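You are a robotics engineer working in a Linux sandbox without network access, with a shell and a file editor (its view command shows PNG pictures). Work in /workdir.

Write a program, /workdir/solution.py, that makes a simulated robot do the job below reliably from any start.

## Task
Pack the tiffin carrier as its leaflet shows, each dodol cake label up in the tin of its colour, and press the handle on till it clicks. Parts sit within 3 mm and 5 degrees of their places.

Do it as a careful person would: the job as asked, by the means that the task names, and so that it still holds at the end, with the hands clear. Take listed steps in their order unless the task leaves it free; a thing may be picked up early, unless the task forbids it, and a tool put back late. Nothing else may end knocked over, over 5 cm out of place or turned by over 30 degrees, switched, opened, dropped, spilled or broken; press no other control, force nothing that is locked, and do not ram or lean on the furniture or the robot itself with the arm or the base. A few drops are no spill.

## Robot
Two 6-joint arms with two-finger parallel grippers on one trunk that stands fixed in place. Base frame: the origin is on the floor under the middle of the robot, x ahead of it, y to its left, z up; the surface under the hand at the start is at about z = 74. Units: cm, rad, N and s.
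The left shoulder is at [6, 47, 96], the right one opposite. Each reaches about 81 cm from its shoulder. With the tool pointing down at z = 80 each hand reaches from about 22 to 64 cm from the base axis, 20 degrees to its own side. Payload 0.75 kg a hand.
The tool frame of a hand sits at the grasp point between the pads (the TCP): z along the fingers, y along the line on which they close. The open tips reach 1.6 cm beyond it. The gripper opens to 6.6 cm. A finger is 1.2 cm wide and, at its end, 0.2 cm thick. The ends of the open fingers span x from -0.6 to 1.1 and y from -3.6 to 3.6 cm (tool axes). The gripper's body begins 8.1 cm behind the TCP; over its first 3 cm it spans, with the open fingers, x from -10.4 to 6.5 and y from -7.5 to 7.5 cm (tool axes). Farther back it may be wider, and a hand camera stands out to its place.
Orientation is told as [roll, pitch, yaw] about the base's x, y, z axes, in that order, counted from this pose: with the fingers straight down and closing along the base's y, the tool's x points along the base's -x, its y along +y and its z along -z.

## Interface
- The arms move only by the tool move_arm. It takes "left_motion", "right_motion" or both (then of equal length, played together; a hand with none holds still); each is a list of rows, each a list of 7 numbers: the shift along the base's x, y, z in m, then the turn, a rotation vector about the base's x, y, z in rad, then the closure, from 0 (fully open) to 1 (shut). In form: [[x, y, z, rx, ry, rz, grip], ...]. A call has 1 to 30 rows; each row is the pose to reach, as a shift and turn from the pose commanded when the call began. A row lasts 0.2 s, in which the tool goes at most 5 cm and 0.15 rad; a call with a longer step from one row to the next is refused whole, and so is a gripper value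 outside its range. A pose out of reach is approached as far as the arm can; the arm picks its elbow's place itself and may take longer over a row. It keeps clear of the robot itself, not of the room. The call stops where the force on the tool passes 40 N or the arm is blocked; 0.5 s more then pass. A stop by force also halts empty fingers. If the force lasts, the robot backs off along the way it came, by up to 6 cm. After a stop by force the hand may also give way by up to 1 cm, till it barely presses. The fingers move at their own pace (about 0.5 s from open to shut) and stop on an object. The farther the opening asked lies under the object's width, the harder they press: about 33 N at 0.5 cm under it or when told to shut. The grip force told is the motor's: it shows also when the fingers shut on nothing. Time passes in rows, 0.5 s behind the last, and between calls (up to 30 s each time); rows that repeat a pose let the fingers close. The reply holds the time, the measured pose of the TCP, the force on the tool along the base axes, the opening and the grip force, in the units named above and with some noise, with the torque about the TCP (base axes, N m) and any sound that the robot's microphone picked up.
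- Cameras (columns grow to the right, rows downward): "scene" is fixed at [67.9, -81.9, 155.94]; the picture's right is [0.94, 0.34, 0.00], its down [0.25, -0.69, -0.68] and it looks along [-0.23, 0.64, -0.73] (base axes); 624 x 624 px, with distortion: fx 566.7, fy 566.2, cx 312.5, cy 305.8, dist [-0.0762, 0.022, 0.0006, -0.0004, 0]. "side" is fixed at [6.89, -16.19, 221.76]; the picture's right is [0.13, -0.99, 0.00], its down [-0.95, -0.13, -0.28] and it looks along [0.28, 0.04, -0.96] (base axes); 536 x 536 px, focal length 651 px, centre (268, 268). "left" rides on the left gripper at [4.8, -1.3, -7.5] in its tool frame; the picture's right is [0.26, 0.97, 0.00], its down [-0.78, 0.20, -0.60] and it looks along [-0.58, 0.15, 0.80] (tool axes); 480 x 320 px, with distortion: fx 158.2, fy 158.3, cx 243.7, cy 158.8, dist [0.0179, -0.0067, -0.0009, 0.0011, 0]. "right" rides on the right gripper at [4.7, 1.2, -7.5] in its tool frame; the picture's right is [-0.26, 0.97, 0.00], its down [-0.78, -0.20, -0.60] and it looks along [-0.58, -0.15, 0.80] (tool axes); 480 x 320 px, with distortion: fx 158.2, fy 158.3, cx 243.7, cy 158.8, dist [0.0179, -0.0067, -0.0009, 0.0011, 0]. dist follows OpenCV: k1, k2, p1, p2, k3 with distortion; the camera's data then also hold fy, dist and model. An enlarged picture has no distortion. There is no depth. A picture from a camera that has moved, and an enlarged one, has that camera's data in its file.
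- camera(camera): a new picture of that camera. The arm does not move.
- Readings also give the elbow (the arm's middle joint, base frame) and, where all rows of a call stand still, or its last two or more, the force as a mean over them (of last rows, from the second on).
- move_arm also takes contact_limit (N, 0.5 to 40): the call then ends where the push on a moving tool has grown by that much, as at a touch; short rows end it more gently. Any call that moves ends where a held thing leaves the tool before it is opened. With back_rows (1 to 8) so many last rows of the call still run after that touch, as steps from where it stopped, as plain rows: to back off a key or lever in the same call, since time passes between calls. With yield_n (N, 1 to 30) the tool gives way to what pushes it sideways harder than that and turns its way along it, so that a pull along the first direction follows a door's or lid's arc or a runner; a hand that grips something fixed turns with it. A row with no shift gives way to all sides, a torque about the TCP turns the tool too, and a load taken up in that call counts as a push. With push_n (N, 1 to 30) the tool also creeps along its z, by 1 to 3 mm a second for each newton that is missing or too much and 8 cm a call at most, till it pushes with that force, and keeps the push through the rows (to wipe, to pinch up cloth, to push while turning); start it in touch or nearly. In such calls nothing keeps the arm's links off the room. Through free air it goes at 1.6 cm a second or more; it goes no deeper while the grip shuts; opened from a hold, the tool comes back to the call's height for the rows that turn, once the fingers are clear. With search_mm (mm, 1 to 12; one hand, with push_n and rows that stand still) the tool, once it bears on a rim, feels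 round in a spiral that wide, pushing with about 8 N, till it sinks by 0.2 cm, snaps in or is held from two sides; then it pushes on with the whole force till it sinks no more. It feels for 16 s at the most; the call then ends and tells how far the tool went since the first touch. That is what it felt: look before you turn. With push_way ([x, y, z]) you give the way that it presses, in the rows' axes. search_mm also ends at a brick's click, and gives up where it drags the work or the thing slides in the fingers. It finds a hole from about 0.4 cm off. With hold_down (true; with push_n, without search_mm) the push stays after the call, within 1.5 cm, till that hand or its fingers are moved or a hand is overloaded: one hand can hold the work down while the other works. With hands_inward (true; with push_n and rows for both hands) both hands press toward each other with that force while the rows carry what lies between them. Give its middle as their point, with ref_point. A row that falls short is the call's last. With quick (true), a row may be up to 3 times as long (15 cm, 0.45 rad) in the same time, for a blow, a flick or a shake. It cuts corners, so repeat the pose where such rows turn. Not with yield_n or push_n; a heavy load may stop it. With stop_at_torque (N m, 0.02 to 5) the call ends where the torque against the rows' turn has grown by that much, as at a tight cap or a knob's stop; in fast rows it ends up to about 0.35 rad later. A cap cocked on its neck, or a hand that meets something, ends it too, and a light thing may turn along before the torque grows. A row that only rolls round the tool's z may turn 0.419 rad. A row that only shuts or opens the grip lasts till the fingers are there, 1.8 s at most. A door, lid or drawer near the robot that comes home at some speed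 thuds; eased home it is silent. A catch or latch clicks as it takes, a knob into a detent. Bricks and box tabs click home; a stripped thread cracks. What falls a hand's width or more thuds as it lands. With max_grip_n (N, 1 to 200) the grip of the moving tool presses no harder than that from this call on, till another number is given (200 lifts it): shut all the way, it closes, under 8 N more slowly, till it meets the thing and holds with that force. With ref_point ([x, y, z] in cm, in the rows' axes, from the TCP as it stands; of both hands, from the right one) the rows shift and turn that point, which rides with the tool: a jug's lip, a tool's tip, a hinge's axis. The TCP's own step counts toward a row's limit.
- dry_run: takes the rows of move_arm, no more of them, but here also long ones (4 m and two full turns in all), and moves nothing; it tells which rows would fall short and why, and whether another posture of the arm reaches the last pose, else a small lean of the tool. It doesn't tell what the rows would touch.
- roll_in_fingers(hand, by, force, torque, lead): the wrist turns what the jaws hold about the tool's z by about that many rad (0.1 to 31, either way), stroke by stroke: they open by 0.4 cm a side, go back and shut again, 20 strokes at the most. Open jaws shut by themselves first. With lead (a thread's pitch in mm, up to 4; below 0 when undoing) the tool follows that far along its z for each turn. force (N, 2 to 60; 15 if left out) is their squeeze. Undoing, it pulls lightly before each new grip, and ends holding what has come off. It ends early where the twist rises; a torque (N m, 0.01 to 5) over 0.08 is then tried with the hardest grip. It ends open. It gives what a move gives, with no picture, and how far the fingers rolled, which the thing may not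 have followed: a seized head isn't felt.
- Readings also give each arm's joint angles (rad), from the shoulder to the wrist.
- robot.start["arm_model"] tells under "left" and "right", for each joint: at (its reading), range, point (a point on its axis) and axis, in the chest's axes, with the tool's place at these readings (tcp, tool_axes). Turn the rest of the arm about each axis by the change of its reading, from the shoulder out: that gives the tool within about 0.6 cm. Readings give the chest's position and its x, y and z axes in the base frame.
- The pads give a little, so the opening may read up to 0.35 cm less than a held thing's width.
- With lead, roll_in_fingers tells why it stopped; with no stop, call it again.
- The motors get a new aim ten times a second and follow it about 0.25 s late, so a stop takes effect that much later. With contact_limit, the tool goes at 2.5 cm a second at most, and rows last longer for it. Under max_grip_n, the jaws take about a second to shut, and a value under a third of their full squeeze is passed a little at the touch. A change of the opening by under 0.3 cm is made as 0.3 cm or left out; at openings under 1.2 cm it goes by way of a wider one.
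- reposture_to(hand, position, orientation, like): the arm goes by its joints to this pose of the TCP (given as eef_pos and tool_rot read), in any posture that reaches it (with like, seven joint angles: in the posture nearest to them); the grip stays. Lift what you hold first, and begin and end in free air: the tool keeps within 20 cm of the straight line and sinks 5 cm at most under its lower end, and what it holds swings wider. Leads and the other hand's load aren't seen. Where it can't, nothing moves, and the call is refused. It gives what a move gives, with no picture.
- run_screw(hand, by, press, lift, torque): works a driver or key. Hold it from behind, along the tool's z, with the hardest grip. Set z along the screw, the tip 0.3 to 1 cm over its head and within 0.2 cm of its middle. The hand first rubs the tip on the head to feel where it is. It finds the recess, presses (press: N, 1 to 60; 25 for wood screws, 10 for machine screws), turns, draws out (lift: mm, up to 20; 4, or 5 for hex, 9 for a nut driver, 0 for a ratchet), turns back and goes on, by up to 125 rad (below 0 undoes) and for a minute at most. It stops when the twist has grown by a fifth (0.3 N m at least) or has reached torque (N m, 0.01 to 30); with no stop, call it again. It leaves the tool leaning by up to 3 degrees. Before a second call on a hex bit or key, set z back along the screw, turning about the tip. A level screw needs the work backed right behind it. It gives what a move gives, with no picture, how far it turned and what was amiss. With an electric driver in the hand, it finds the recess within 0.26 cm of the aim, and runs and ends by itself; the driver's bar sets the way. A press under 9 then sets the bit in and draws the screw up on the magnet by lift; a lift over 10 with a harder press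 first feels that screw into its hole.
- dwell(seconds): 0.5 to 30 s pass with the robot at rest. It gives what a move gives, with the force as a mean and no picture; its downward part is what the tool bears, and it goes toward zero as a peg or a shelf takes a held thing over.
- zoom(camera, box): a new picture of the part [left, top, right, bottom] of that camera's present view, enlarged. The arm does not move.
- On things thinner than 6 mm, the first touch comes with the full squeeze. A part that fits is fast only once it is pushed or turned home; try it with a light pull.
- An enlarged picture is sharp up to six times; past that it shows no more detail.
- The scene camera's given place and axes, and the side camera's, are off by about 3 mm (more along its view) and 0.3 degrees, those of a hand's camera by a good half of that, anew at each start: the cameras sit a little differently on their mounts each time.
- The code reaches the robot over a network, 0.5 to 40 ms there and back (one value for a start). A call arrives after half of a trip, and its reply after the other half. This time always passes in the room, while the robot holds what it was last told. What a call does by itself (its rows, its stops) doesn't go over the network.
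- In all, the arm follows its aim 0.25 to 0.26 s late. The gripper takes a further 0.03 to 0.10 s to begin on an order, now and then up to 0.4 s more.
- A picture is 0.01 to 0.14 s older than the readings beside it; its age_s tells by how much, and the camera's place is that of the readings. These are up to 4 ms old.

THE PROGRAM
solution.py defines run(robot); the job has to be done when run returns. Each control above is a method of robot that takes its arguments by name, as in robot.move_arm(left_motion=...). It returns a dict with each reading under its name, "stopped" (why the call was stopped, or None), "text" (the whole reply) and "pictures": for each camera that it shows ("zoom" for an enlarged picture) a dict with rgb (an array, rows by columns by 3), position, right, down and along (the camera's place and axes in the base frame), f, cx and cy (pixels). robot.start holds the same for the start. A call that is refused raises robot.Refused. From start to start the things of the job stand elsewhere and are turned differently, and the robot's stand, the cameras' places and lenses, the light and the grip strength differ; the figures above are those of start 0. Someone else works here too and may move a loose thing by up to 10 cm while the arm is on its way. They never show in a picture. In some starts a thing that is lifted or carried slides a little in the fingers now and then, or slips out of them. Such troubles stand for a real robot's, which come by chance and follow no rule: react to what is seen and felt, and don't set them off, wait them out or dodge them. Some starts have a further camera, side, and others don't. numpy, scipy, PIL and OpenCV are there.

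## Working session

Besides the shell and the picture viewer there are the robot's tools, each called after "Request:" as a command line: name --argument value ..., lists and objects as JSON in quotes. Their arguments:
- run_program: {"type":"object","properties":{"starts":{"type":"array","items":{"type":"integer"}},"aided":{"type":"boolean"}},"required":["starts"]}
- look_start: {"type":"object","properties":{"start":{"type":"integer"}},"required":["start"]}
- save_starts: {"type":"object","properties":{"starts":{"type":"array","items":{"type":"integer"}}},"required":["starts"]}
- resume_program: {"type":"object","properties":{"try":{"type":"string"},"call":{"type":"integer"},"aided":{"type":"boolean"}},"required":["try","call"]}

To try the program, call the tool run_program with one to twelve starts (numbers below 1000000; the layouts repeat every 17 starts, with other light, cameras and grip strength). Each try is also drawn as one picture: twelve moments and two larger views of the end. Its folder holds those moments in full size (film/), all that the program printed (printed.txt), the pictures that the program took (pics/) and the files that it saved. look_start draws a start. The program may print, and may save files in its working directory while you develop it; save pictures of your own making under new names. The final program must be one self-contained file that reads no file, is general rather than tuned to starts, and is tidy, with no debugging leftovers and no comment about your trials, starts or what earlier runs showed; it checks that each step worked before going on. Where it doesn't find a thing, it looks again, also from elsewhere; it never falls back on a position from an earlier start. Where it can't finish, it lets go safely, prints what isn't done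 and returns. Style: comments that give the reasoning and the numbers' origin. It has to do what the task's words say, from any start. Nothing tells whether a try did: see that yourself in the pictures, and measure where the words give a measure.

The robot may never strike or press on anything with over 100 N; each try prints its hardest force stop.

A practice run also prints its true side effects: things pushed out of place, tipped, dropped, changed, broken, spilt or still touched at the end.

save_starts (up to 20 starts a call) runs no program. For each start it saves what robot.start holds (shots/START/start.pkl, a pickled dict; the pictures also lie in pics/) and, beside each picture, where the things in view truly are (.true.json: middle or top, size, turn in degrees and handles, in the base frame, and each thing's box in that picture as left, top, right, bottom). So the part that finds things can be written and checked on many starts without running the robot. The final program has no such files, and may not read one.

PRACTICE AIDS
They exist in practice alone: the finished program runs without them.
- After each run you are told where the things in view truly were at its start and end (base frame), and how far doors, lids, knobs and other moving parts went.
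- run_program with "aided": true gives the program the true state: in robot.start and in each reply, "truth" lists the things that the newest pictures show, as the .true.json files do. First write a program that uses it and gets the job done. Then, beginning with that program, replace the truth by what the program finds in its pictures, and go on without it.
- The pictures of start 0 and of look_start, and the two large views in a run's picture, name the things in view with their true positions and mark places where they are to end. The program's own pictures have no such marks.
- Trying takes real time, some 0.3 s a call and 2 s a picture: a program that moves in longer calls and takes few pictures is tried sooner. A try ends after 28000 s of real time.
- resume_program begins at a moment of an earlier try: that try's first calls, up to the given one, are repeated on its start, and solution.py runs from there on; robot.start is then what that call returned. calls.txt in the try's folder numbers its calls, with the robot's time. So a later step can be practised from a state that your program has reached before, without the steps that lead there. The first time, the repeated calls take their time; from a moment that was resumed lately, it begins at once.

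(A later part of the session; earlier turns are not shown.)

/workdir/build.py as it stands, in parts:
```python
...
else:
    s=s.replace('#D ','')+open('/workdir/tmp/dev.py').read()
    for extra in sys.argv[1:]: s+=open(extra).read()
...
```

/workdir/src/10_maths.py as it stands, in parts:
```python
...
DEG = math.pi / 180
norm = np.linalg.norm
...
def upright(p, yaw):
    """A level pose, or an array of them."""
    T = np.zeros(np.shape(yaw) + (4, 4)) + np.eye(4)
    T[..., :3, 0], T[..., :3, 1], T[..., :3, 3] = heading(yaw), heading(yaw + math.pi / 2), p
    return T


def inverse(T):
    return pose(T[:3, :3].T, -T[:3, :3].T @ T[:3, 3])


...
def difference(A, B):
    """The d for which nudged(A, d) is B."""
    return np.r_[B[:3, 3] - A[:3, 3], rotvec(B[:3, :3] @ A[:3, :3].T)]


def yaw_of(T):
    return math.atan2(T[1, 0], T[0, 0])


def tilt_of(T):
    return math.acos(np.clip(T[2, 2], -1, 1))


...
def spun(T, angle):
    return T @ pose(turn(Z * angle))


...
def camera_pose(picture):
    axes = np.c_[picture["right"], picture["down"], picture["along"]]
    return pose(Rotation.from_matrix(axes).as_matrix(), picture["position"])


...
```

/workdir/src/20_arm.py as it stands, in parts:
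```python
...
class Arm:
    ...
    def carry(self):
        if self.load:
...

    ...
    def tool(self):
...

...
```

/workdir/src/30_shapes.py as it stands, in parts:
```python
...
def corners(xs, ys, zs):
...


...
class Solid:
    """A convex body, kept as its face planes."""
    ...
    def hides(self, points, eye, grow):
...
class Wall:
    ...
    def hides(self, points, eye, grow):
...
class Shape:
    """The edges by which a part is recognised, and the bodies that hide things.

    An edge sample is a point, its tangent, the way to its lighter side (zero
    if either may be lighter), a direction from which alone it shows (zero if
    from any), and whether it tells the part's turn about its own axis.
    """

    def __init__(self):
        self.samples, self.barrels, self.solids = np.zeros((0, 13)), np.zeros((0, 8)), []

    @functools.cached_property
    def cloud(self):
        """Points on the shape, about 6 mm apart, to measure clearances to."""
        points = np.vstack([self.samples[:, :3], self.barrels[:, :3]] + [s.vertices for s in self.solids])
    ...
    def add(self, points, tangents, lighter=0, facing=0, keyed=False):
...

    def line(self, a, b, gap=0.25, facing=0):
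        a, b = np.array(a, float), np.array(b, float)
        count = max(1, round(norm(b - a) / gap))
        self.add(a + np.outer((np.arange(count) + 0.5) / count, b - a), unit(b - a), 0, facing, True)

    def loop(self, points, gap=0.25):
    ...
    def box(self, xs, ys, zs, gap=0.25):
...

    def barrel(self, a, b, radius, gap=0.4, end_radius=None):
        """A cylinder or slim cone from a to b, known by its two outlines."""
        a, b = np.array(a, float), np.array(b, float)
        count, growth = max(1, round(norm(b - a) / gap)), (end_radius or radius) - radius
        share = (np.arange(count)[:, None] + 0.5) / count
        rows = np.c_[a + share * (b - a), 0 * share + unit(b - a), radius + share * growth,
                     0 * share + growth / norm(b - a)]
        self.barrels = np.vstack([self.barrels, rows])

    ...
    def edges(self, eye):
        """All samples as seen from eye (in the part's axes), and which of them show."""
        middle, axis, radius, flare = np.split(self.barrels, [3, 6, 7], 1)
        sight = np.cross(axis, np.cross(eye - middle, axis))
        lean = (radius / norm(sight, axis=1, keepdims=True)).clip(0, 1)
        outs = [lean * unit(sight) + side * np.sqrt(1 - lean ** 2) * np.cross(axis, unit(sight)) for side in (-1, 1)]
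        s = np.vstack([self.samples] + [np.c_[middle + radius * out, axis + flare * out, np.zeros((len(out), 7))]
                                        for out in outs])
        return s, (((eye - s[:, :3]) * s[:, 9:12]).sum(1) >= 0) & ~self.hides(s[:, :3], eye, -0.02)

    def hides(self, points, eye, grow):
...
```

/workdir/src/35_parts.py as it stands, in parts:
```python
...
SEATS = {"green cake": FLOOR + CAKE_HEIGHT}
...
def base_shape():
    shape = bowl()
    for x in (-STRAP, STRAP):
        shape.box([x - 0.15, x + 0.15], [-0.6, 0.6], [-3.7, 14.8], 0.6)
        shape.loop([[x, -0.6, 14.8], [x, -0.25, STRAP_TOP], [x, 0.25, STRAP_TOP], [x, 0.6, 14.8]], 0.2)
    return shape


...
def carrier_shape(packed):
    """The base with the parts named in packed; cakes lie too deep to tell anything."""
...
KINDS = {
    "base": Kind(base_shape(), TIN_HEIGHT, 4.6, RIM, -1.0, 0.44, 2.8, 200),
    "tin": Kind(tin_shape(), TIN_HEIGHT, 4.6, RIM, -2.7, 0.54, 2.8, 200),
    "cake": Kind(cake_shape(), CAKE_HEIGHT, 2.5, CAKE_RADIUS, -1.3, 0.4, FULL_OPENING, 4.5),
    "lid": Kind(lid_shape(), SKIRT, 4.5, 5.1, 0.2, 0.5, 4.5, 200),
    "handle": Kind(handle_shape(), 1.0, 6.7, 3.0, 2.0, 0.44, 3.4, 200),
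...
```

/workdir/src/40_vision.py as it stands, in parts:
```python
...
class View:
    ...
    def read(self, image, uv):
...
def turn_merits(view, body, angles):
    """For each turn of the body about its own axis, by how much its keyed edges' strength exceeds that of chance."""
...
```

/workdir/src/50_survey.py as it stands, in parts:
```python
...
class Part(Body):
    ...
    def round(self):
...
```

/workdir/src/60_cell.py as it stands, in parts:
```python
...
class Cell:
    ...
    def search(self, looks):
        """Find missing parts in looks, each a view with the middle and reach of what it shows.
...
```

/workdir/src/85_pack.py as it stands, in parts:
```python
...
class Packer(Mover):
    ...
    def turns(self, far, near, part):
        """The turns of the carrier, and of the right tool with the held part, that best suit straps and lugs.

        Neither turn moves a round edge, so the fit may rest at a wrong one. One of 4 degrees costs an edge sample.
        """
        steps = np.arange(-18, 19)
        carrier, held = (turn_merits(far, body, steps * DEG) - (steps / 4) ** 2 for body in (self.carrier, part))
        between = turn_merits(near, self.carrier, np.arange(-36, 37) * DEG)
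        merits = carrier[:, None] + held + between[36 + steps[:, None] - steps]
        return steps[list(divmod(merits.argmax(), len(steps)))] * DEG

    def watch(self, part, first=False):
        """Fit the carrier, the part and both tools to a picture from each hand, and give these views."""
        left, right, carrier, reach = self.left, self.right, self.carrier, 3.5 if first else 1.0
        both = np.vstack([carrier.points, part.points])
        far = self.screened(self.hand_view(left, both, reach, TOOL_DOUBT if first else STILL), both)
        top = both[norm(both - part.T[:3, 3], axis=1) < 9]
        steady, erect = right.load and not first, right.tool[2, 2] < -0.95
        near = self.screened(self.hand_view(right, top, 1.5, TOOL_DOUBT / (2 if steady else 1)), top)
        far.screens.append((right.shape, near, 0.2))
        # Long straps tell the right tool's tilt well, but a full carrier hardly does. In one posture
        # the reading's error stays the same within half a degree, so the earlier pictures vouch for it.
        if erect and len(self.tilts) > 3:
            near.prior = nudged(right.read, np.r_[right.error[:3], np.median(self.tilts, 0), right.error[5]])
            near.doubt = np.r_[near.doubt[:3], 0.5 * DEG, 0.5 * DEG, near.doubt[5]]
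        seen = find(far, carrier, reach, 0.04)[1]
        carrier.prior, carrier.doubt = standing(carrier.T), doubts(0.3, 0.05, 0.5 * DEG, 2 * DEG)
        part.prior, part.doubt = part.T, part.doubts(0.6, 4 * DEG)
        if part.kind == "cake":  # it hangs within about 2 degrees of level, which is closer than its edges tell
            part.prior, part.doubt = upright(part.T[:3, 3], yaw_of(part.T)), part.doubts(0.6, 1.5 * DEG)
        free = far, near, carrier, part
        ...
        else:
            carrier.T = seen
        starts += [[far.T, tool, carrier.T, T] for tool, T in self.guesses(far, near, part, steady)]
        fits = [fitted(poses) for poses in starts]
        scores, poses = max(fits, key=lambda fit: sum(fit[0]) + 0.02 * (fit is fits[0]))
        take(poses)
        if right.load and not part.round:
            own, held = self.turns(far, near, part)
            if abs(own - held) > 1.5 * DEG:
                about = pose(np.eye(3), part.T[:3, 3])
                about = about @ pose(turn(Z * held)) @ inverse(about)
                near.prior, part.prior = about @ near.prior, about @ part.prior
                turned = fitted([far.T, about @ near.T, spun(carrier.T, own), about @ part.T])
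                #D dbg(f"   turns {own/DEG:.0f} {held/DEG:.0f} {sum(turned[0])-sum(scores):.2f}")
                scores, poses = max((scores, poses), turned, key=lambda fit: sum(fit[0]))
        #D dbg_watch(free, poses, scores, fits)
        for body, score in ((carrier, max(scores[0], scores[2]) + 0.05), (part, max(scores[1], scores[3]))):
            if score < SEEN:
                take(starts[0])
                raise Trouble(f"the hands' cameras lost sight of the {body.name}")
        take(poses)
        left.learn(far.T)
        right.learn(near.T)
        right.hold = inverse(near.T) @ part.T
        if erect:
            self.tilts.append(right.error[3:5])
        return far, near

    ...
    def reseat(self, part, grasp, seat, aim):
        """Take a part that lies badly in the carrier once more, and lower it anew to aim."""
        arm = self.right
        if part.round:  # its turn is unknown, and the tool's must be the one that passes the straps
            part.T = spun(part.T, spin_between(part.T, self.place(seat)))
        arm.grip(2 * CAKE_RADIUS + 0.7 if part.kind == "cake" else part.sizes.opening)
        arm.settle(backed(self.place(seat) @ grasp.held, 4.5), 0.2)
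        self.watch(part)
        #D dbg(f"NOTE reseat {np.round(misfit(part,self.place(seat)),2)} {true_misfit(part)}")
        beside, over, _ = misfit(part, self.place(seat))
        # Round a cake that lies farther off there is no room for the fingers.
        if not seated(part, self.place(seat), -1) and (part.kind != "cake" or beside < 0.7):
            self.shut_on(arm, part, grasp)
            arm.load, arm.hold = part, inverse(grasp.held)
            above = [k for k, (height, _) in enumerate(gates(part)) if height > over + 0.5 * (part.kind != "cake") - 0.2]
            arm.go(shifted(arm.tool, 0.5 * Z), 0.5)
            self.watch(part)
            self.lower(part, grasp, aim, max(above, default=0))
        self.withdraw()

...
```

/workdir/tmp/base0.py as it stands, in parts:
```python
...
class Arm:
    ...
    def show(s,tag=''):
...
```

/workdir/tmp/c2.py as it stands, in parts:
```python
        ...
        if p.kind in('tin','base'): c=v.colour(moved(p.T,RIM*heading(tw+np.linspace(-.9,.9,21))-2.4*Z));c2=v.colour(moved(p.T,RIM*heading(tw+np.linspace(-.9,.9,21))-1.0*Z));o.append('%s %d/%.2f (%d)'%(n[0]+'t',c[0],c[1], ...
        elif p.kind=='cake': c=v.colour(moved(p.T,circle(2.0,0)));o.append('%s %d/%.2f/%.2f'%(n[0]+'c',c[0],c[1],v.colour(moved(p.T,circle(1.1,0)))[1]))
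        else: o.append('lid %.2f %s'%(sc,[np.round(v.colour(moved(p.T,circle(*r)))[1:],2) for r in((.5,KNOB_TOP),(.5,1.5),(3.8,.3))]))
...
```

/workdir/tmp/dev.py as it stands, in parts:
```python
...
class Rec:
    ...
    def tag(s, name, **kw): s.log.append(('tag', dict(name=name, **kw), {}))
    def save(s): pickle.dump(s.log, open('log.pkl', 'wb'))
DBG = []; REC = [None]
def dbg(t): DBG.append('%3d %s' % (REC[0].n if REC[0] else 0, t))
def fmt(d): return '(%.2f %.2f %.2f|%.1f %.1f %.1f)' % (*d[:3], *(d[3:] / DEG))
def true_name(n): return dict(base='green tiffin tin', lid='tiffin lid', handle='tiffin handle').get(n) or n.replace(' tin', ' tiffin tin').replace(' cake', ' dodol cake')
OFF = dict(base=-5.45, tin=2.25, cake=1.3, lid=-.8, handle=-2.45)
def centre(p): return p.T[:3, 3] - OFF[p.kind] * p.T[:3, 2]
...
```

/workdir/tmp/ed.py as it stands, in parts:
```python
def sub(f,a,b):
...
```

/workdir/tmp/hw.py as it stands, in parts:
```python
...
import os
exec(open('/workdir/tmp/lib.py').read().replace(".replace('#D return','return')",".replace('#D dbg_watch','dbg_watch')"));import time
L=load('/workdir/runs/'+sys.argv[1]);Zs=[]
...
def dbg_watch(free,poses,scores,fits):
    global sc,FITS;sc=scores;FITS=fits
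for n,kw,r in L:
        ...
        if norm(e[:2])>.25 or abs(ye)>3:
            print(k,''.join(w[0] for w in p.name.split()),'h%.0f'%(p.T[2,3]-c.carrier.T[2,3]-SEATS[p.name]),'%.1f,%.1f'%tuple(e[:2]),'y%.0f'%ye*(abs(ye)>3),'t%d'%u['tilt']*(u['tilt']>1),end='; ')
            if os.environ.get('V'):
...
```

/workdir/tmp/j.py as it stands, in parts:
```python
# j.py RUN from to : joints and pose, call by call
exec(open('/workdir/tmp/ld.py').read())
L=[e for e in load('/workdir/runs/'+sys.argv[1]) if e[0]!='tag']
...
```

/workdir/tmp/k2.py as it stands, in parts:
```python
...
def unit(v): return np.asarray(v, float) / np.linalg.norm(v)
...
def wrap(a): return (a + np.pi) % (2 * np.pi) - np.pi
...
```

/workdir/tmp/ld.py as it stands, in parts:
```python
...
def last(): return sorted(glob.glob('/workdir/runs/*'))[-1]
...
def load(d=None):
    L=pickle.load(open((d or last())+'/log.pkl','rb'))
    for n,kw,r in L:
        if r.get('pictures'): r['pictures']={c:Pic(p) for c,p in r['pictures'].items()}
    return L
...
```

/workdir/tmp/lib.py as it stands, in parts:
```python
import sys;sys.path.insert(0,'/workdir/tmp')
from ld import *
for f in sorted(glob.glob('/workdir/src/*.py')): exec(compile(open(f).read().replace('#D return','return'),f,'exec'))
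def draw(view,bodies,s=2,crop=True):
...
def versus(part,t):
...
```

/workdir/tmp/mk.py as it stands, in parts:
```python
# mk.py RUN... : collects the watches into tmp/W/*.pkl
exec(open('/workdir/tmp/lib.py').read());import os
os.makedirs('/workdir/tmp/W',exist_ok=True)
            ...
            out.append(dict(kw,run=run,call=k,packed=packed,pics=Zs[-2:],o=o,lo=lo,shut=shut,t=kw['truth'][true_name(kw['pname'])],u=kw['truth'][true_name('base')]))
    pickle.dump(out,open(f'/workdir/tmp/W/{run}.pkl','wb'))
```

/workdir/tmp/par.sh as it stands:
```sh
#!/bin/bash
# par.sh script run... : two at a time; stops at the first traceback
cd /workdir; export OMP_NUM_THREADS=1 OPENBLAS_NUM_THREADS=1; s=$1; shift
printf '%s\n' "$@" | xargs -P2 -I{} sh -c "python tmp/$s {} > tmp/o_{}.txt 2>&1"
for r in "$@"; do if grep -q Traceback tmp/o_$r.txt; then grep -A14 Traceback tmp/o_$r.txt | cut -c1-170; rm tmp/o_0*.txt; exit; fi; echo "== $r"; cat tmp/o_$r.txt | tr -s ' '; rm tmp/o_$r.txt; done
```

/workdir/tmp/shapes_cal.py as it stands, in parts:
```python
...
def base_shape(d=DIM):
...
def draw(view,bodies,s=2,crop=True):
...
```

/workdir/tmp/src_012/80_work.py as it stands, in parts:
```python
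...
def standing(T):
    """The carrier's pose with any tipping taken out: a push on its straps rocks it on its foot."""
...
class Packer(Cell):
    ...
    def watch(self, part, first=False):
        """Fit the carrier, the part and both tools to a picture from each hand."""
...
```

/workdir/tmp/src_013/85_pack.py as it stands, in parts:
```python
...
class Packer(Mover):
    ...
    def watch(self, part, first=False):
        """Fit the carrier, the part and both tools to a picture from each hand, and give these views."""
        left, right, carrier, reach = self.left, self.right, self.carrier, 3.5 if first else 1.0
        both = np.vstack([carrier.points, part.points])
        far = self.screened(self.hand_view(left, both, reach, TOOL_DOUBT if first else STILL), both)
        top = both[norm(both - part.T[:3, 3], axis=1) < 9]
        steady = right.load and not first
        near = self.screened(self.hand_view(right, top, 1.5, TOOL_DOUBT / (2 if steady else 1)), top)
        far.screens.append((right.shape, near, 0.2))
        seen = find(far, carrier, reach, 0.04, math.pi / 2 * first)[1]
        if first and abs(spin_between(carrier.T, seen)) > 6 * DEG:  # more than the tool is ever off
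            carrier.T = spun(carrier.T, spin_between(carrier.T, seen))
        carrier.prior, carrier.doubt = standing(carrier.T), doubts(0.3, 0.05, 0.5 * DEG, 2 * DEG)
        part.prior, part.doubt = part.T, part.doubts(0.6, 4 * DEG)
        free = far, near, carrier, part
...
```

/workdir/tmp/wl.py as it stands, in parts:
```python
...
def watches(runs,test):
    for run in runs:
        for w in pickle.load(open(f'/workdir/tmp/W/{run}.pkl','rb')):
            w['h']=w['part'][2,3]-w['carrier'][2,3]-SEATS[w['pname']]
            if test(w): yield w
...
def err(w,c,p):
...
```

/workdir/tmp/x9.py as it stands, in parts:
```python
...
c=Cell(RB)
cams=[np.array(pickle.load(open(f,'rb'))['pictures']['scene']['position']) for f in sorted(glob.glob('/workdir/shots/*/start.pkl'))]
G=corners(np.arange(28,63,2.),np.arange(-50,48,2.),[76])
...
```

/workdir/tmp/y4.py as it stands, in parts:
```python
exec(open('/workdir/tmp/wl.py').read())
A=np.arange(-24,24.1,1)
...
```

```bash
cd /workdir; python - <<'E'
s=open('tmp/dev.py').read()
s=s.replace("""    def save(s): pickle.dump(s.log, open('log.pkl', 'wb'))""","""    def save(s):
        for k in range(0, len(s.log), 250): pickle.dump(s.log[k:k + 250], open('log%02d.pkl' % (k // 250), 'wb'))""")
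open('tmp/dev.py','w').write(s)
s=open('tmp/ld.py').read()
s=s.replace("L=pickle.load(open((d or last())+'/log.pkl','rb'))","L=[e for f in sorted(glob.glob((d or last())+'/log*.pkl')) for e in pickle.load(open(f,'rb'))]")
open('tmp/ld.py','w').write(s)
s=open('tmp/mk.py').read()
s=s.replace("    pickle.dump(out,open(f'/workdir/tmp/W/{run}.pkl','wb'))","    for k in range(0,len(out),50): pickle.dump(out[k:k+50],open(f'/workdir/tmp/W/{run}.{k//50}.pkl','wb'))")
open('tmp/mk.py','w').write(s)
s=open('tmp/wl.py').read()
s=s.replace("for w in pickle.load(open(f'/workdir/tmp/W/{run}.pkl','rb')):","for w in (w for f in sorted(glob.glob(f'/workdir/tmp/W/{run}.*pkl')) for w in pickle.load(open(f,'rb'))):")
open('tmp/wl.py','w').write(s)
E
cat > tmp/hw2.py <<'E'
# hw2.py RUN : replays the watches of a W set with the present code (env KIND filters, YAW perturbs)
import os
exec(open('/workdir/tmp/lib.py').read().replace(".replace('#D return','return')",".replace('#D dbg_watch','dbg_watch')"))
exec(open('/workdir/tmp/wl.py').read().split('\n',1)[1]);import time
if os.environ.get('PATCH'): exec(open(os.environ['PATCH']).read())
class RB:
    start=pickle.load(open(sorted(glob.glob('/workdir/shots/*/start.pkl'))[0],'rb'));q=[]
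    def zoom(s,**kw): return dict(pictures=dict(zoom=s.q.pop(0)))
c=Packer(RB());rng=np.random.default_rng(int(os.environ.get('SEED',0)));R={};t0=time.time();prev=None;SC=[];a=c.right;lerr=np.zeros(6)
def dbg_watch(free,poses,scores,fits):
    global sc;sc=scores
for w in watches([sys.argv[1]],lambda w:re.search(os.environ.get('KIND',''),w['pname'])):
    a.mount=inverse(w['tool'])@w['near'];a.read=camera_pose(w['pics'][1])@inverse(a.mount);a.opening=w['o']
    lread=camera_pose(w['pics'][0])@inverse(c.left.mount);c.left.opening=w['lo']
    first=prev is None or prev['pname']!=w['pname'] or norm(lread-c.left.read)>.05 or w['call']-prev['call']>30;c.left.read=lread;prev=w;t,u=w['t'],w['u']
    if first:
        c.packed=w['packed'];p=Part(w['pname'],w['part']);b=Part('base',standing(w['carrier']));b.shape=carrier_shape(c.packed);c.parts={'base':b,p.name:p};free=False
        b.T=spun(b.T,(wrap(u['yaw']-yaw_of(b.T)/DEG,180)+rng.normal()*1.5)*DEG)
        a.error=difference(a.read,w['tool'])+rng.normal(size=6)*[.3,.3,.2,.015,.015,.01];c.left.error=np.zeros(6);a.hold=inverse(w['tool'])@w['part']
        a.error[5]+=float(os.environ.get('YAW',0))*DEG*rng.choice([-1,1])*(not p.round)
    if not w['shut'] and not free: p.T=upright(b.T[:3,3]+Z*SEATS[p.name],yaw_of(p.T));free=True
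    if w['shut'] and free: a.hold=inverse(a.tool)@p.T;free=False
    a.load=None if free else p;a.carry();RB.q=list(w['pics'])
    try: c.watch(p,first)
    except Trouble as e: print(w['call'],'LOST',str(e)[-10:],end='; ');continue
    e=versus(p,t)[0]-versus(b,u)[0];ye=0 if p.round else wrap(versus(p,t)[2]-versus(b,u)[2],180)
    R.setdefault(p.kind+'*'*free,[]).append([norm(e[:2]),ye]);SC.append(sc)
    if (norm(e[:2])>.27 or abs(ye)>3.5) and not os.environ.get('Q'):
        print(w['call'],''.join(x[0] for x in p.name.split())+'*'*free,'h%.0f'%w['h'],'%.1f,%.1f'%tuple(e[:2]),'y%.0f'%ye*int(abs(ye)>3),'t%d'%u['tilt']*(u['tilt']>1),end='; ')
print()
for m,v in R.items(): v=np.array(v);print(m,len(v),'%.2f/%.2f'%(np.sqrt((v**2).mean(0))[0],v.max(0)[0]),'y%.1f'%np.sqrt((v**2).mean(0))[1]*(m in('tin','handle')),end=' | ')
SC=np.array(SC);print('min',SC[:,[0,2]].max(1).min().round(2),SC[:,[1,3]].max(1).min().round(2),'%ds'%(time.time()-t0))
E
sed -i 's/^import sys;sys.path/import re,sys;sys.path/' tmp/lib.py
cp -r src tmp/src_pre_strap
cd tmp; cat > e1.py <<'E'
from ed import *
sub(30,'''    if either may be lighter), a direction from which alone it shows (zero if
    from any), and whether it tells the part's turn about its own axis.
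''','''    if either may be lighter), a direction from which alone it shows (zero if
    from any), and whether it tells the part's turn about its own axis (2 for the edge of a strip).
''')
sub(30,'''    def line(self, a, b, gap=0.25, facing=0):
        a, b = np.array(a, float), np.array(b, float)
        count = max(1, round(norm(b - a) / gap))
        self.add(a + np.outer((np.arange(count) + 0.5) / count, b - a), unit(b - a), 0, facing, True)
''','''    def line(self, a, b, gap=0.25, facing=0, keyed=1):
        a, b = np.array(a, float), np.array(b, float)
        count = max(1, round(norm(b - a) / gap))
        self.add(a + np.outer((np.arange(count) + 0.5) / count, b - a), unit(b - a), 0, facing, keyed)
''')
sub(30,'''    def barrel(self, a, b''','''    def strip(self, xs, ys, zs, gap):
        """An upright flat bar, known by its two outlines: seen edgewise, its four edges would count twice."""
        c = corners(xs, ys, zs)
        for a, b in zip(c[::2], c[1::2]):
            self.line(a, b, gap, (a - c.mean(0)) * [1, 1, 0], 2)
        self.solids.append(Solid(c))

    def barrel(self, a, b''')
sub(30,'''        return s, (((eye - s[:, :3]) * s[:, 9:12]).sum(1) >= 0) & ~self.hides(s[:, :3], eye, -0.02)
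''','''        faces = (eye - s[:, :3]) * s[:, 9:12]
        facing = np.where(s[:, 12] == 2, faces[:, 0] * faces[:, 1] < 0, faces.sum(1) >= 0)
        return s, facing & ~self.hides(s[:, :3], eye, -0.02)
''')
sub(35,'shape.box([x - 0.15, x + 0.15], [-0.6, 0.6], [-3.7, 14.8], 0.6)','shape.strip([x - 0.15, x + 0.15], [-0.6, 0.6], [-3.7, 14.8], 0.45)')
E
python e1.py; sed -n 1,12p ../src/30_shapes.py; sed -i "s/runs=\[.*/runs=['018_start107','018_start5012','018_start101','018_start104','013_start108']/" y4.py; python y4.py
```

```text
# ----------------------------------------------------------------------------
# Shapes of the parts and of the gripper (measured in enlarged pictures)
# ----------------------------------------------------------------------------

def corners(xs, ys, zs):
    return np.array([[x, y, z] for x in xs for y in ys for z in zs], float)


def circle(radius, z, count=16):
    return radius * heading(np.arange(count) * 2 * math.pi / count) + Z * z
```

View /workdir/tmp/m1.png

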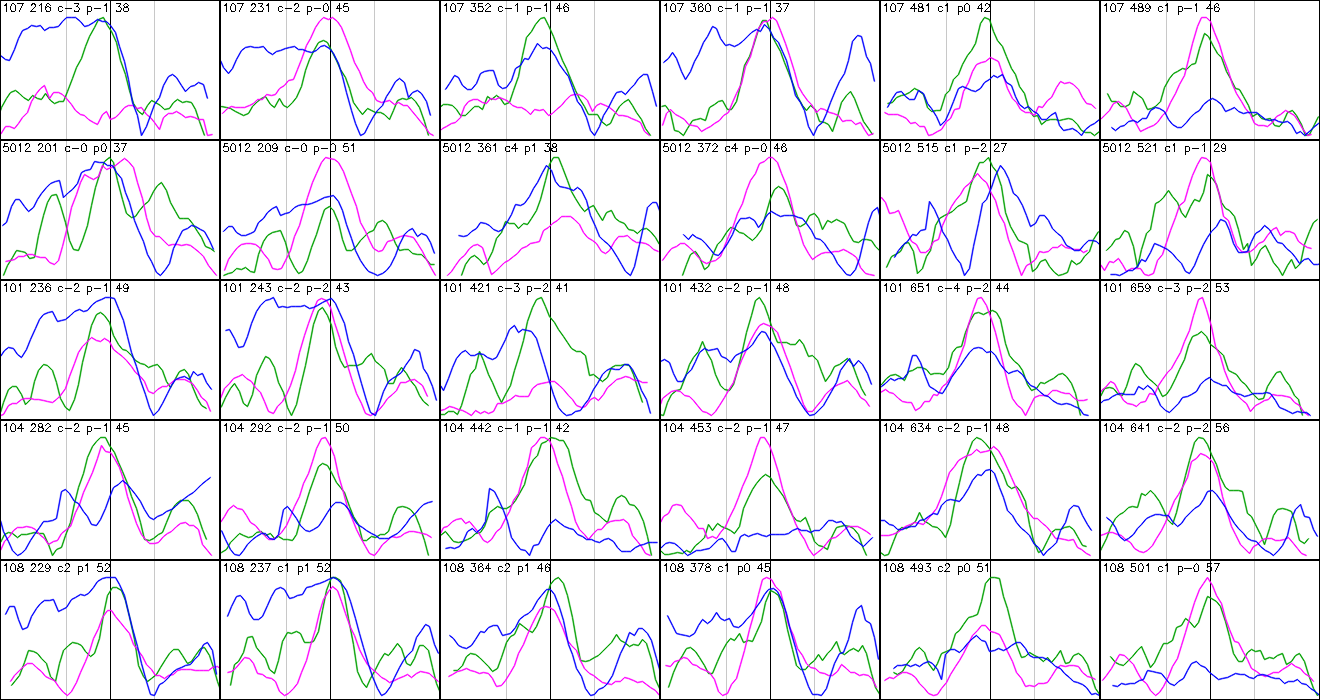

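```bash
cd /workdir/tmp; grep -n "strip" ../src/*.py | head; cat > e1.py <<'E'
from ed import *
sub(85,'''        Neither turn moves a round edge, so the fit may rest at a wrong one. One of 4 degrees costs an edge sample.
        """
        steps = np.arange(-18, 19)
        carrier, held = (turn_merits(far, body, steps * DEG) - (steps / 4) ** 2 for body in (self.carrier, part))
        between = turn_merits(near, self.carrier, np.arange(-36, 37) * DEG)
''','''        Neither turn moves a round edge, so the fit may rest at a wrong one. The right turns gain some
        30 edge samples and chance up to 8, so that is what it takes to turn one against the other.
        """
        steps, apart = np.arange(-18, 19), np.arange(-36, 37)
        carrier, held = (turn_merits(far, body, steps * DEG) - (steps / 4) ** 2 for body in (self.carrier, part))
        between = turn_merits(near, self.carrier, apart * DEG) - 8 * (apart != 0)
''')
sub(85,'if abs(own - held) > 1.5 * DEG:','if own != held:')
sub(85,'steady, erect = right.load and not first, right.tool[2, 2] < -0.95','steady = right.load and not first')
sub(85,'if erect and len(self.tilts) > 3:','if part.round and len(self.tilts) > 3:')
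sub(85,'''        if erect:
            self.tilts''','''        if part.round:
            self.tilts''')
E
python e1.py; cd ..; S="018_start101 018_start104 018_start107 018_start5012 018_start5033 013_start103 013_start106 013_start108"; time tmp/par.sh hw2.py $S 2>&1 | cut -c1-700
```

```text
../src/30_shapes.py:65:    from any), and whether it tells the part's turn about its own axis (2 for the edge of a strip).
../src/30_shapes.py:125:    def strip(self, xs, ys, zs, gap):
../src/35_parts.py:43:        shape.strip([x - 0.15, x + 0.15], [-0.6, 0.6], [-3.7, 14.8], 0.45)
../src/60_cell.py:46:        """Only the boards and the strip between them are known to be table with nothing else on it."""
Still running in the background as job /tmp/bash_jobs.1000/e4283b106751 (pid 1494).
```

```bash
tail -n +5 /tmp/bash_jobs.1000/e4283b106751/stdout
```

```text
== 018_start101
421 rt h14 0.0,-0.1 y5 ; 503 rc h0 -0.3,0.3 ; 577 rc h0 0.2,-0.2 ; 699 pc h9 0.3,-0.2 ; 718 pc h0 -0.3,0.2 ; 764 l h1 0.2,-0.5 ; 
cake 40 0.16/0.41 | cake* 8 0.10/0.17 | tin 24 0.10/0.17 y1.8 | tin* 3 0.08/0.13 | lid 5 0.28/0.54 | lid* 1 0.14/0.14 | handle 3 0.19/0.23 y1.7 | handle* 2 0.11/0.14 | min 0.38 0.43 190s
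== 018_start104
752 l h6 0.1,-0.5 ; 755 l h6 0.1,-0.3 ; 760 l h2 0.0,-0.5 ; 
cake 31 0.12/0.24 | cake* 6 0.09/0.16 | tin 23 0.13/0.24 y1.3 | tin* 3 0.06/0.08 | lid 4 0.37/0.50 | lid* 1 0.08/0.08 | handle 3 0.12/0.16 y1.5 | handle* 2 0.10/0.11 | min 0.5 0.45 161s
== 018_start107
348 rt h14 -0.1,0.3 ; 375 rt* h0 -0.2,1.2 ; 
cake 27 0.09/0.22 | cake* 4 0.08/0.10 | tin 24 0.11/0.27 y1.2 | tin* 3 0.69/1.19 | lid 4 0.08/0.12 | lid* 1 0.10/0.10 | handle 3 0.10/0.15 y0.4 | handle* 2 0.06/0.07 | min 0.37 0.46 172s
== 018_start5012
358 rt h15 -0.3,0.1 ; 361 rt h14 -0.2,0.2 ; 606 l h6 0.2,-0.2 ; 616 l h1 0.2,-0.2 ; 650 h h3 0.0,-0.3 ; 
cake 26 0.10/0.20 | cake* 5 0.10/0.12 | tin 24 0.13/0.30 y1.1 | tin* 3 0.12/0.15 | lid 4 0.24/0.29 | lid* 1 0.15/0.15 | handle 3 0.20/0.28 y1.5 | handle* 2 0.21/0.25 | min 0.49 0.49 175s
== 018_start5033
229 LOST f the base; 483 pt h7 -0.0,-0.2 y-6 ; 487 pt h5 -0.1,-0.2 y-6 ; 490 pt h4 -0.1,-0.1 y-6 ; 499 pt* h0 0.1,-0.4 ; 576 l h6 0.2,-0.2 ; 653 h h1 0.0,-0.3 ; 693 h* h-0 0.3,-0.2 ; 
cake 26 0.10/0.18 | cake* 4 0.10/0.15 | tin 23 0.10/0.18 y2.4 | tin* 2 0.30/0.38 | lid 5 0.21/0.32 | lid* 1 0.12/0.12 | handle 5 0.21/0.28 y1.7 | handle* 2 0.28/0.35 | min 0.43 0.4 177s
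== 013_start103
557 pc h1 0.1,-0.3 ; 588 l h5 0.3,-0.1 ; 595 l h2 0.3,0.0 ; 604 l* h0 0.2,-0.3 ; 
cake 33 0.11/0.30 | cake* 7 0.07/0.12 | tin 22 0.08/0.17 y1.1 | tin* 3 0.14/0.21 | lid 4 0.24/0.29 | lid* 1 0.37/0.37 | handle 4 0.10/0.13 y0.2 | handle* 1 0.14/0.14 | min 0.45 0.41 176s
== 013_start106
256 yt h18 0.2,-0.3 ; 382 rt h14 0.2,-0.2 ; 573 pc h0 -0.2,0.4 ; 604 l h6 0.3,-0.1 ; 648 h h3 0.1,0.0 y-4 ; 
cake 28 0.13/0.44 | cake* 4 0.10/0.16 | tin 22 0.15/0.41 y1.1 | tin* 3 0.09/0.15 | lid 4 0.19/0.27 | lid* 1 0.14/0.14 | handle 3 0.12/0.13 y2.5 | handle* 1 0.17/0.17 | min 0.43 0.51 160s
== 013_start108
361 rt h14 0.2,-0.2 ; 617 l h1 0.3,-0.1 ; 650 h h3 -0.1,-0.6 y-5 ; 654 h h3 0.1,-0.7 y-4 ; 658 h h2 0.1,-0.5 y-4 ; 664 h h2 0.1,-0.6 y-3 ; 
cake 28 0.10/0.18 | cake* 4 0.12/0.20 | tin 22 0.09/0.27 y1.0 | tin* 3 0.08/0.11 | lid 4 0.23/0.31 | lid* 1 0.16/0.16 | handle 4 0.61/0.69 y4.2 | handle* 3 0.15/0.19 | min 0.49 0.47 168s
```

```bash
cd /workdir; cat > tmp/y6.py <<'E'
exec(open('/workdir/tmp/wl.py').read())
for run in sys.argv[1:]:
    G={}
    for w in watches([run],lambda w:w['pname']!='handle' and w['shut']):
        mount=inverse(w['tool'])@w['near'];read=camera_pose(w['pics'][1])@inverse(mount);c=Part('base',w['carrier']);p=Part(w['pname'],w['part'])
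        G.setdefault(w['pname'],[]).append([yaw_of(read)/DEG,*(difference(read,w['tool'])[3:5]/DEG),norm(err(w,c,p)[:2])])
    print(run[4:].replace('start',''),' | '.join(''.join(x[0] for x in m.split())+' r%.0f %.1f %.1f e%.2f'%(*np.median(v,0)[:3],np.sqrt((np.array(v)[:,3]**2).mean())) for m,v in G.items()))
E
python tmp/y6.py 018_start101 018_start104 018_start107 018_start5012 018_start5033 013_start103 013_start106 013_start108 013_start104 013_start109
```

```text
101 gc r166 -0.7 -1.2 e0.11 | yt r-158 -0.7 -1.1 e0.10 | yc r164 -1.2 -0.9 e0.28 | rt r-160 -0.7 -0.8 e0.14 | rc r171 -1.3 -2.6 e0.29 | pt r-160 -1.0 -0.8 e0.11 | pc r-159 -0.6 -1.8 e0.23 | l r-159 -0.8 -2.8 e0.16
104 gc r157 2.1 -1.5 e0.09 | yt r-168 2.1 -0.4 e0.11 | yc r155 1.8 -1.5 e0.11 | rt r-169 1.4 1.4 e0.19 | rc r159 -0.0 -3.0 e0.37 | pt r-170 2.2 -1.5 e0.18 | pc r-164 3.0 -2.0 e0.11 | l r-165 1.6 -1.8 e0.16
107 gc r164 1.3 -1.7 e0.08 | yt r-161 1.6 -1.7 e0.11 | yc r164 1.5 -1.8 e0.09 | rt r-161 1.5 -1.7 e0.07 | rc r170 1.4 -1.8 e0.09 | pt r-159 0.1 -2.0 e0.07 | pc r-141 1.7 -1.7 e0.15 | l r-141 1.0 -1.5 e0.07
5012 gc r178 1.5 -1.4 e0.10 | yt r-145 1.6 -1.1 e0.07 | yc r178 0.6 -1.6 e0.11 | rt r-139 1.5 -1.1 e0.07 | rc r-170 0.9 -1.6 e0.13 | pt r-140 1.7 -1.1 e0.11 | pc r-153 2.0 -1.4 e0.08 | l r-152 1.9 -1.6 e0.12
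5033 gc r-3 -0.7 -2.4 e0.11 | yt r-141 -0.5 -2.4 e0.06 | yc r179 -1.2 -2.2 e0.09 | rt r-144 -0.7 -2.3 e0.10 | rc r-176 -0.8 -2.2 e0.09 | pt r-150 -1.0 -2.0 e0.08 | pc r-163 -1.0 -2.5 e0.11 | l r-163 -0.6 -1.7 e0.17
103 gc r172 -1.1 -2.1 e0.16 | yt r-152 -0.9 -2.4 e0.05 | yc r174 -0.9 -2.5 e0.14 | rt r-151 -1.1 -2.6 e0.08 | rc r-179 -1.3 -3.3 e0.16 | pt r-151 -1.7 -2.1 e0.06 | pc r-163 -1.1 -2.4 e0.13 | l r-162 -1.2 -1.8 e0.13
106 gc r-179 -0.0 0.8 e0.11 | yt r-137 0.1 0.6 e0.07 | yc r-179 -0.2 0.5 e0.11 | rt r-139 0.3 0.6 e0.12 | rc r-172 -0.3 0.3 e0.08 | pt r-141 -0.1 0.6 e0.09 | pc r-154 0.2 -0.0 e0.11 | l r-153 0.3 0.1 e0.09
108 gc r-167 -1.1 -3.7 e0.13 | yt r52 -2.1 -3.8 e0.05 | yc r-166 -1.2 -3.9 e0.10 | rt r51 -2.2 -3.8 e0.05 | rc r-160 -1.5 -3.9 e0.09 | pt r-131 -2.0 -3.4 e0.12 | pc r-159 -0.9 -4.7 e0.12 | l r-158 -1.8 -3.8 e0.14
104 gc r158 1.9 -1.7 e0.12 | yt r-168 2.5 -1.4 e0.06 | yc r158 2.4 -1.8 e0.13 | rt r-166 2.4 -1.7 e0.13 | rc r163 2.9 -1.7 e0.12 | pt r-166 2.2 -1.9 e0.05 | pc r-173 3.1 -2.0 e0.12 | l r-167 2.1 -1.1 e0.10
109 gc r-170 -1.8 -1.2 e0.18 | yt r-135 -2.0 -1.9 e0.07 | yc r-169 -2.4 -1.5 e0.12 | rt r-135 -2.0 -1.8 e0.08 | rc r-163 -2.7 -1.2 e0.14 | pt r-134 -1.6 -1.3 e0.10 | pc r-140 -1.3 -2.1 e0.12 | l r-147 0.8 -4.7 e0.26
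```

```bash
cd /workdir; python - <<'E'
s=open('tmp/hw2.py').read()
s=s.replace("for w in watches([sys.argv[1]],lambda w:re.search(os.environ.get('KIND',''),w['pname'])):\n    a.mount=inverse(w['tool'])@w['near'];a.read=camera_pose(w['pics'][1])@inverse(a.mount);a.opening=w['o']\n",
"""for w in watches([sys.argv[1]],lambda w:True):
    a.mount=inverse(w['tool'])@w['near'];a.read=camera_pose(w['pics'][1])@inverse(a.mount);a.opening=w['o']
    if not re.search(os.environ.get('KIND',''),w['pname']):
        if w['pname'] in('green cake','yellow cake','yellow tin'): c.tilts.append(difference(a.read,w['tool'])[3:5])
        continue
    if os.environ.get('NOANCHOR'): c.tilts=[]
""")
s=s.replace("R.setdefault(p.kind+'*'*free,[]).append([norm(e[:2]),ye]);","R.setdefault(p.kind+'*'*free,[]).append([norm(e[:2]),ye]);")
s=s[:s.index("print()\nfor m,v")]+"pickle.dump(R,open(f'/workdir/tmp/R_{sys.argv[1]}.pkl','wb'))\n"
open('tmp/hw2.py','w').write(s)
open('tmp/hb.sh','w').write('''#!/bin/bash
# hb.sh : hw2 on all sets, pooled
cd /workdir; export OMP_NUM_THREADS=1 OPENBLAS_NUM_THREADS=1; rm -f tmp/R_*.pkl
S=${SETS:-"018_start101 018_start104 018_start107 018_start5012 018_start5033 013_start103 013_start106 013_start108 013_start104 013_start109"}
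printf '%s\\n' $S | xargs -P2 -I{} sh -c 'o=$(python tmp/hw2.py {} 2>&1 | tail -8); [ -z "$o" ] || echo "{}: $o"' | sed 's/_start/_/' | tr -s ' ' | cut -c1-600
python - <<'P'
import glob,pickle,numpy as np
A={}
for f in glob.glob('/workdir/tmp/R_*.pkl'):
    for m,v in pickle.load(open(f,'rb')).items(): A.setdefault(m,[]).extend(v)
for m,v in sorted(A.items()):
    v=np.array(v);print(m,len(v),'%.3f/%.2f/%.2f'%(np.sqrt((v**2).mean(0))[0],np.percentile(v[:,0],90),v.max(0)[0]),'y%.1f'%np.sqrt((v**2).mean(0))[1]*(m[:3] in('tin','han')),end=' | ')
print()
P
''')
open('tmp/p_box.py','w').write('''
Shape.strip=lambda s,xs,ys,zs,gap:s.box(xs,ys,zs,.6)
KINDS['base']=KINDS['base']._replace(shape=base_shape());carrier_shape.cache_clear()
''')
E
chmod +x tmp/hb.sh; export Q=1 KIND="lid|purple cake"; time tmp/hb.sh; NOANCHOR=1 tmp/hb.sh
```

```text
cake 55 0.159/0.20/0.56  | cake* 10 0.108/0.15/0.19  | lid 44 0.221/0.33/0.70  | lid* 10 0.290/0.40/0.40  | 
cake 55 0.202/0.31/0.41  | cake* 10 0.114/0.17/0.18  | lid 44 0.232/0.28/0.88  | lid* 10 0.252/0.37/0.37  | 
real	2m56.442s
user	5m42.248s
sys	0m2.040s
```

```bash
cd /workdir; export Q=1 KIND="lid|purple cake"; PATCH=tmp/p_box.py tmp/hb.sh; Q= KIND=lid tmp/hb.sh; python - <<'E'
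exec(open('/workdir/tmp/wl.py').read())
for run in "018_start101 018_start104 018_start107 018_start5012 018_start5033 013_start103 013_start106 013_start108 013_start104 013_start109".split():
    print(run,' '.join('%.1f,%.1f'%tuple(err(w,Part('base',w['carrier']),Part('lid',w['part']))[:2])+'*'*(not w['shut']) for w in watches([run],lambda w:w['pname']=='lid')))
E
```

```text
cake 55 0.150/0.19/0.57  | cake* 10 0.107/0.16/0.16  | lid 44 0.201/0.32/0.56  | lid* 10 0.272/0.40/0.42  | 
018_104: 755 l h6 0.0,-0.4 ; 
018_101: 764 l h1 0.2,-0.2 ; 
013_103: 604 l* h0 0.3,-0.6 ; 
013_104: 661 l h6 0.0,-0.4 ; 
013_109: 550 l* h0 0.2,-0.3 ; 
lid 44 0.152/0.20/0.39  | lid* 10 0.248/0.36/0.65  | 
018_start101 -0.2,-0.1 -0.2,-0.1 0.1,-0.1 0.1,0.0 0.1,-0.1 0.1,-0.1*
018_start104 0.0,-0.2 0.0,-0.2 -0.1,-0.1 -0.0,0.0 0.1,-0.0*
018_start107 0.0,0.0 0.1,0.0 0.1,0.0 0.0,0.0 0.1,0.0*
018_start5012 0.0,0.0 -0.0,-0.1 0.1,-0.1 0.1,-0.1 0.0,-0.0*
018_start5033 0.2,-0.1 0.1,-0.1 0.1,-0.0 0.2,-0.1 0.1,-0.1 0.2,-0.3*
013_start103 0.1,0.1 0.1,0.0 0.1,0.0 0.1,0.1 0.1,0.0*
013_start106 -0.0,-0.1 0.1,-0.0 0.0,0.1 0.0,0.1 0.1,0.1*
013_start108 0.1,0.1 0.0,0.1 0.1,0.0 0.1,0.0 -0.0,0.1*
013_start104 0.0,-0.1 0.1,-0.1 0.1,-0.0 0.1,0.0 0.1,0.0 0.1,0.1*
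013_start109 -0.3,-0.3 -0.2,-0.3 0.1,-0.1 0.0,-0.0 -0.0,0.0 -0.0,0.1*
```

```bash
cd /workdir; python - <<'E'
s=open('tmp/hw2.py').read()
s=s.replace("try: c.watch(p,first)","try: VV=c.watch(p,first)")
s=s.replace("global sc;sc=scores","global sc,FITS;sc=scores;FITS=fits")
s=s.replace("    if (norm(e[:2])>.27","""    if str(w['call']) in os.environ.get('DRAW','').split():
        IMS+=[draw(v,[b,p],2) for v in VV];print('\\n',w['call'],'tilt',(a.error[3:]/DEG).round(1),'anchor',(np.median(c.tilts,0)/DEG).round(1),'left',fmt(c.left.error),'live',fmt(difference(c.left.read,w['far']@inverse(c.left.mount))),'c%.1f'%(tilt_of(b.T)/DEG))
        for s_,P in FITS: print('    ',np.round(s_,2),round(sum(s_),2),(versus(Part(p.name,P[3]),t)[0]-versus(Part('base',P[2]),u)[0]).round(2),(difference(a.read,P[1])[3:]/DEG).round(1))
        show(IMS,4,(330,400) )
    if (norm(e[:2])>.27""")
s=s.replace("def dbg_watch(","IMS=[]\ndef fmt(d): return '(%.2f %.2f %.2f|%.1f %.1f %.1f)' % (*d[:3], *(d[3:] / DEG))\ndef dbg_watch(")
open('tmp/hw2.py','w').write(s)
E
KIND=lid DRAW="588 595 599 604" python tmp/hw2.py 013_start103
```

```text
 588 tilt [-1.  -2.2 -1. ] anchor [-1.  -2.3] left (-0.39 -0.09 0.35|-0.7 0.8 -0.4) live (-0.22 -0.09 0.38|-0.6 0.9 -1.2) c0.1
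     [0.3  0.29 0.31 0.68] 1.58 [0.1  0.22 0.1 ] [-1.  -2.3 -0.6]
     [0.52 0.65 0.32 0.69] 2.18 [0.09 0.14 0.04] [-1.  -2.2 -1. ]
     [0.52 0.18 0.34 0.69] 1.73 [-0.82  0.33 -0.38] [-1.  -2.4 -0.2]
     [0.52 0.64 0.16 0.68] 2.0 [0.05 0.19 0.05] [-1.  -2.1 -2.4]
     [0.53 0.64 0.2  0.44] 1.81 [0.16 0.15 0.03] [-0.9 -2.4  0.2]

 595 tilt [-1.  -2.2 -0.3] anchor [-1.  -2.3] left (-0.32 -0.15 0.37|-0.5 0.8 -0.9) live (-0.22 -0.09 0.38|-0.6 0.9 -1.2) c0.1
     [0.24 0.2  0.26 0.69] 1.39 [0.   0.03 0.08] [-1.  -2.4 -0.4]
     [0.53 0.76 0.28 0.68] 2.24 [ 0.15 -0.   -0.03] [-1.  -2.2 -0.3]
     [0.51 0.14 0.46 0.68] 1.79 [ 0.12 -1.06  0.43] [-1.  -2.7 -0.5]
     [0.52 0.33 0.45 0.69] 1.99 [ 0.21 -0.78 -0.2 ] [-1.1 -2.4 -0.5]
     [0.52 0.6  0.37 0.25] 1.74 [ 0.45 -0.49 -0.41] [-1.  -2.4 -0.1]

 604 tilt [-0.9 -2.5 -1.4] anchor [-1.  -2.3] left (-0.14 -0.70 0.09|1.1 1.2 -0.6) live (-0.22 -0.09 0.39|-0.6 0.9 -1.2) c0.4
     [0.25 0.26 0.15 0.76] 1.42 [ 0.38  0.01 -0.03] [-1.  -2.3 -0.1]
     [0.51 0.79 0.26 0.77] 2.33 [ 0.28 -0.58 -0.6 ] [-0.9 -2.5 -1.4]
     [0.49 0.49 0.28 0.77] 2.03 [-0.1  0.3 -0.1] [-1.1 -2.4 -1.8]
     [0.49 0.82 0.04 0.08] 1.44 [-0.07 -0.25 -0.12] [-0.9 -2.3 -1.1]
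     [0.48 0.79 0.23 0.76] 2.26 [ 0.22 -0.26 -0.34] [-1.  -2.2 -3. ]
604 l* h0 0.3,-0.6  ; 
```

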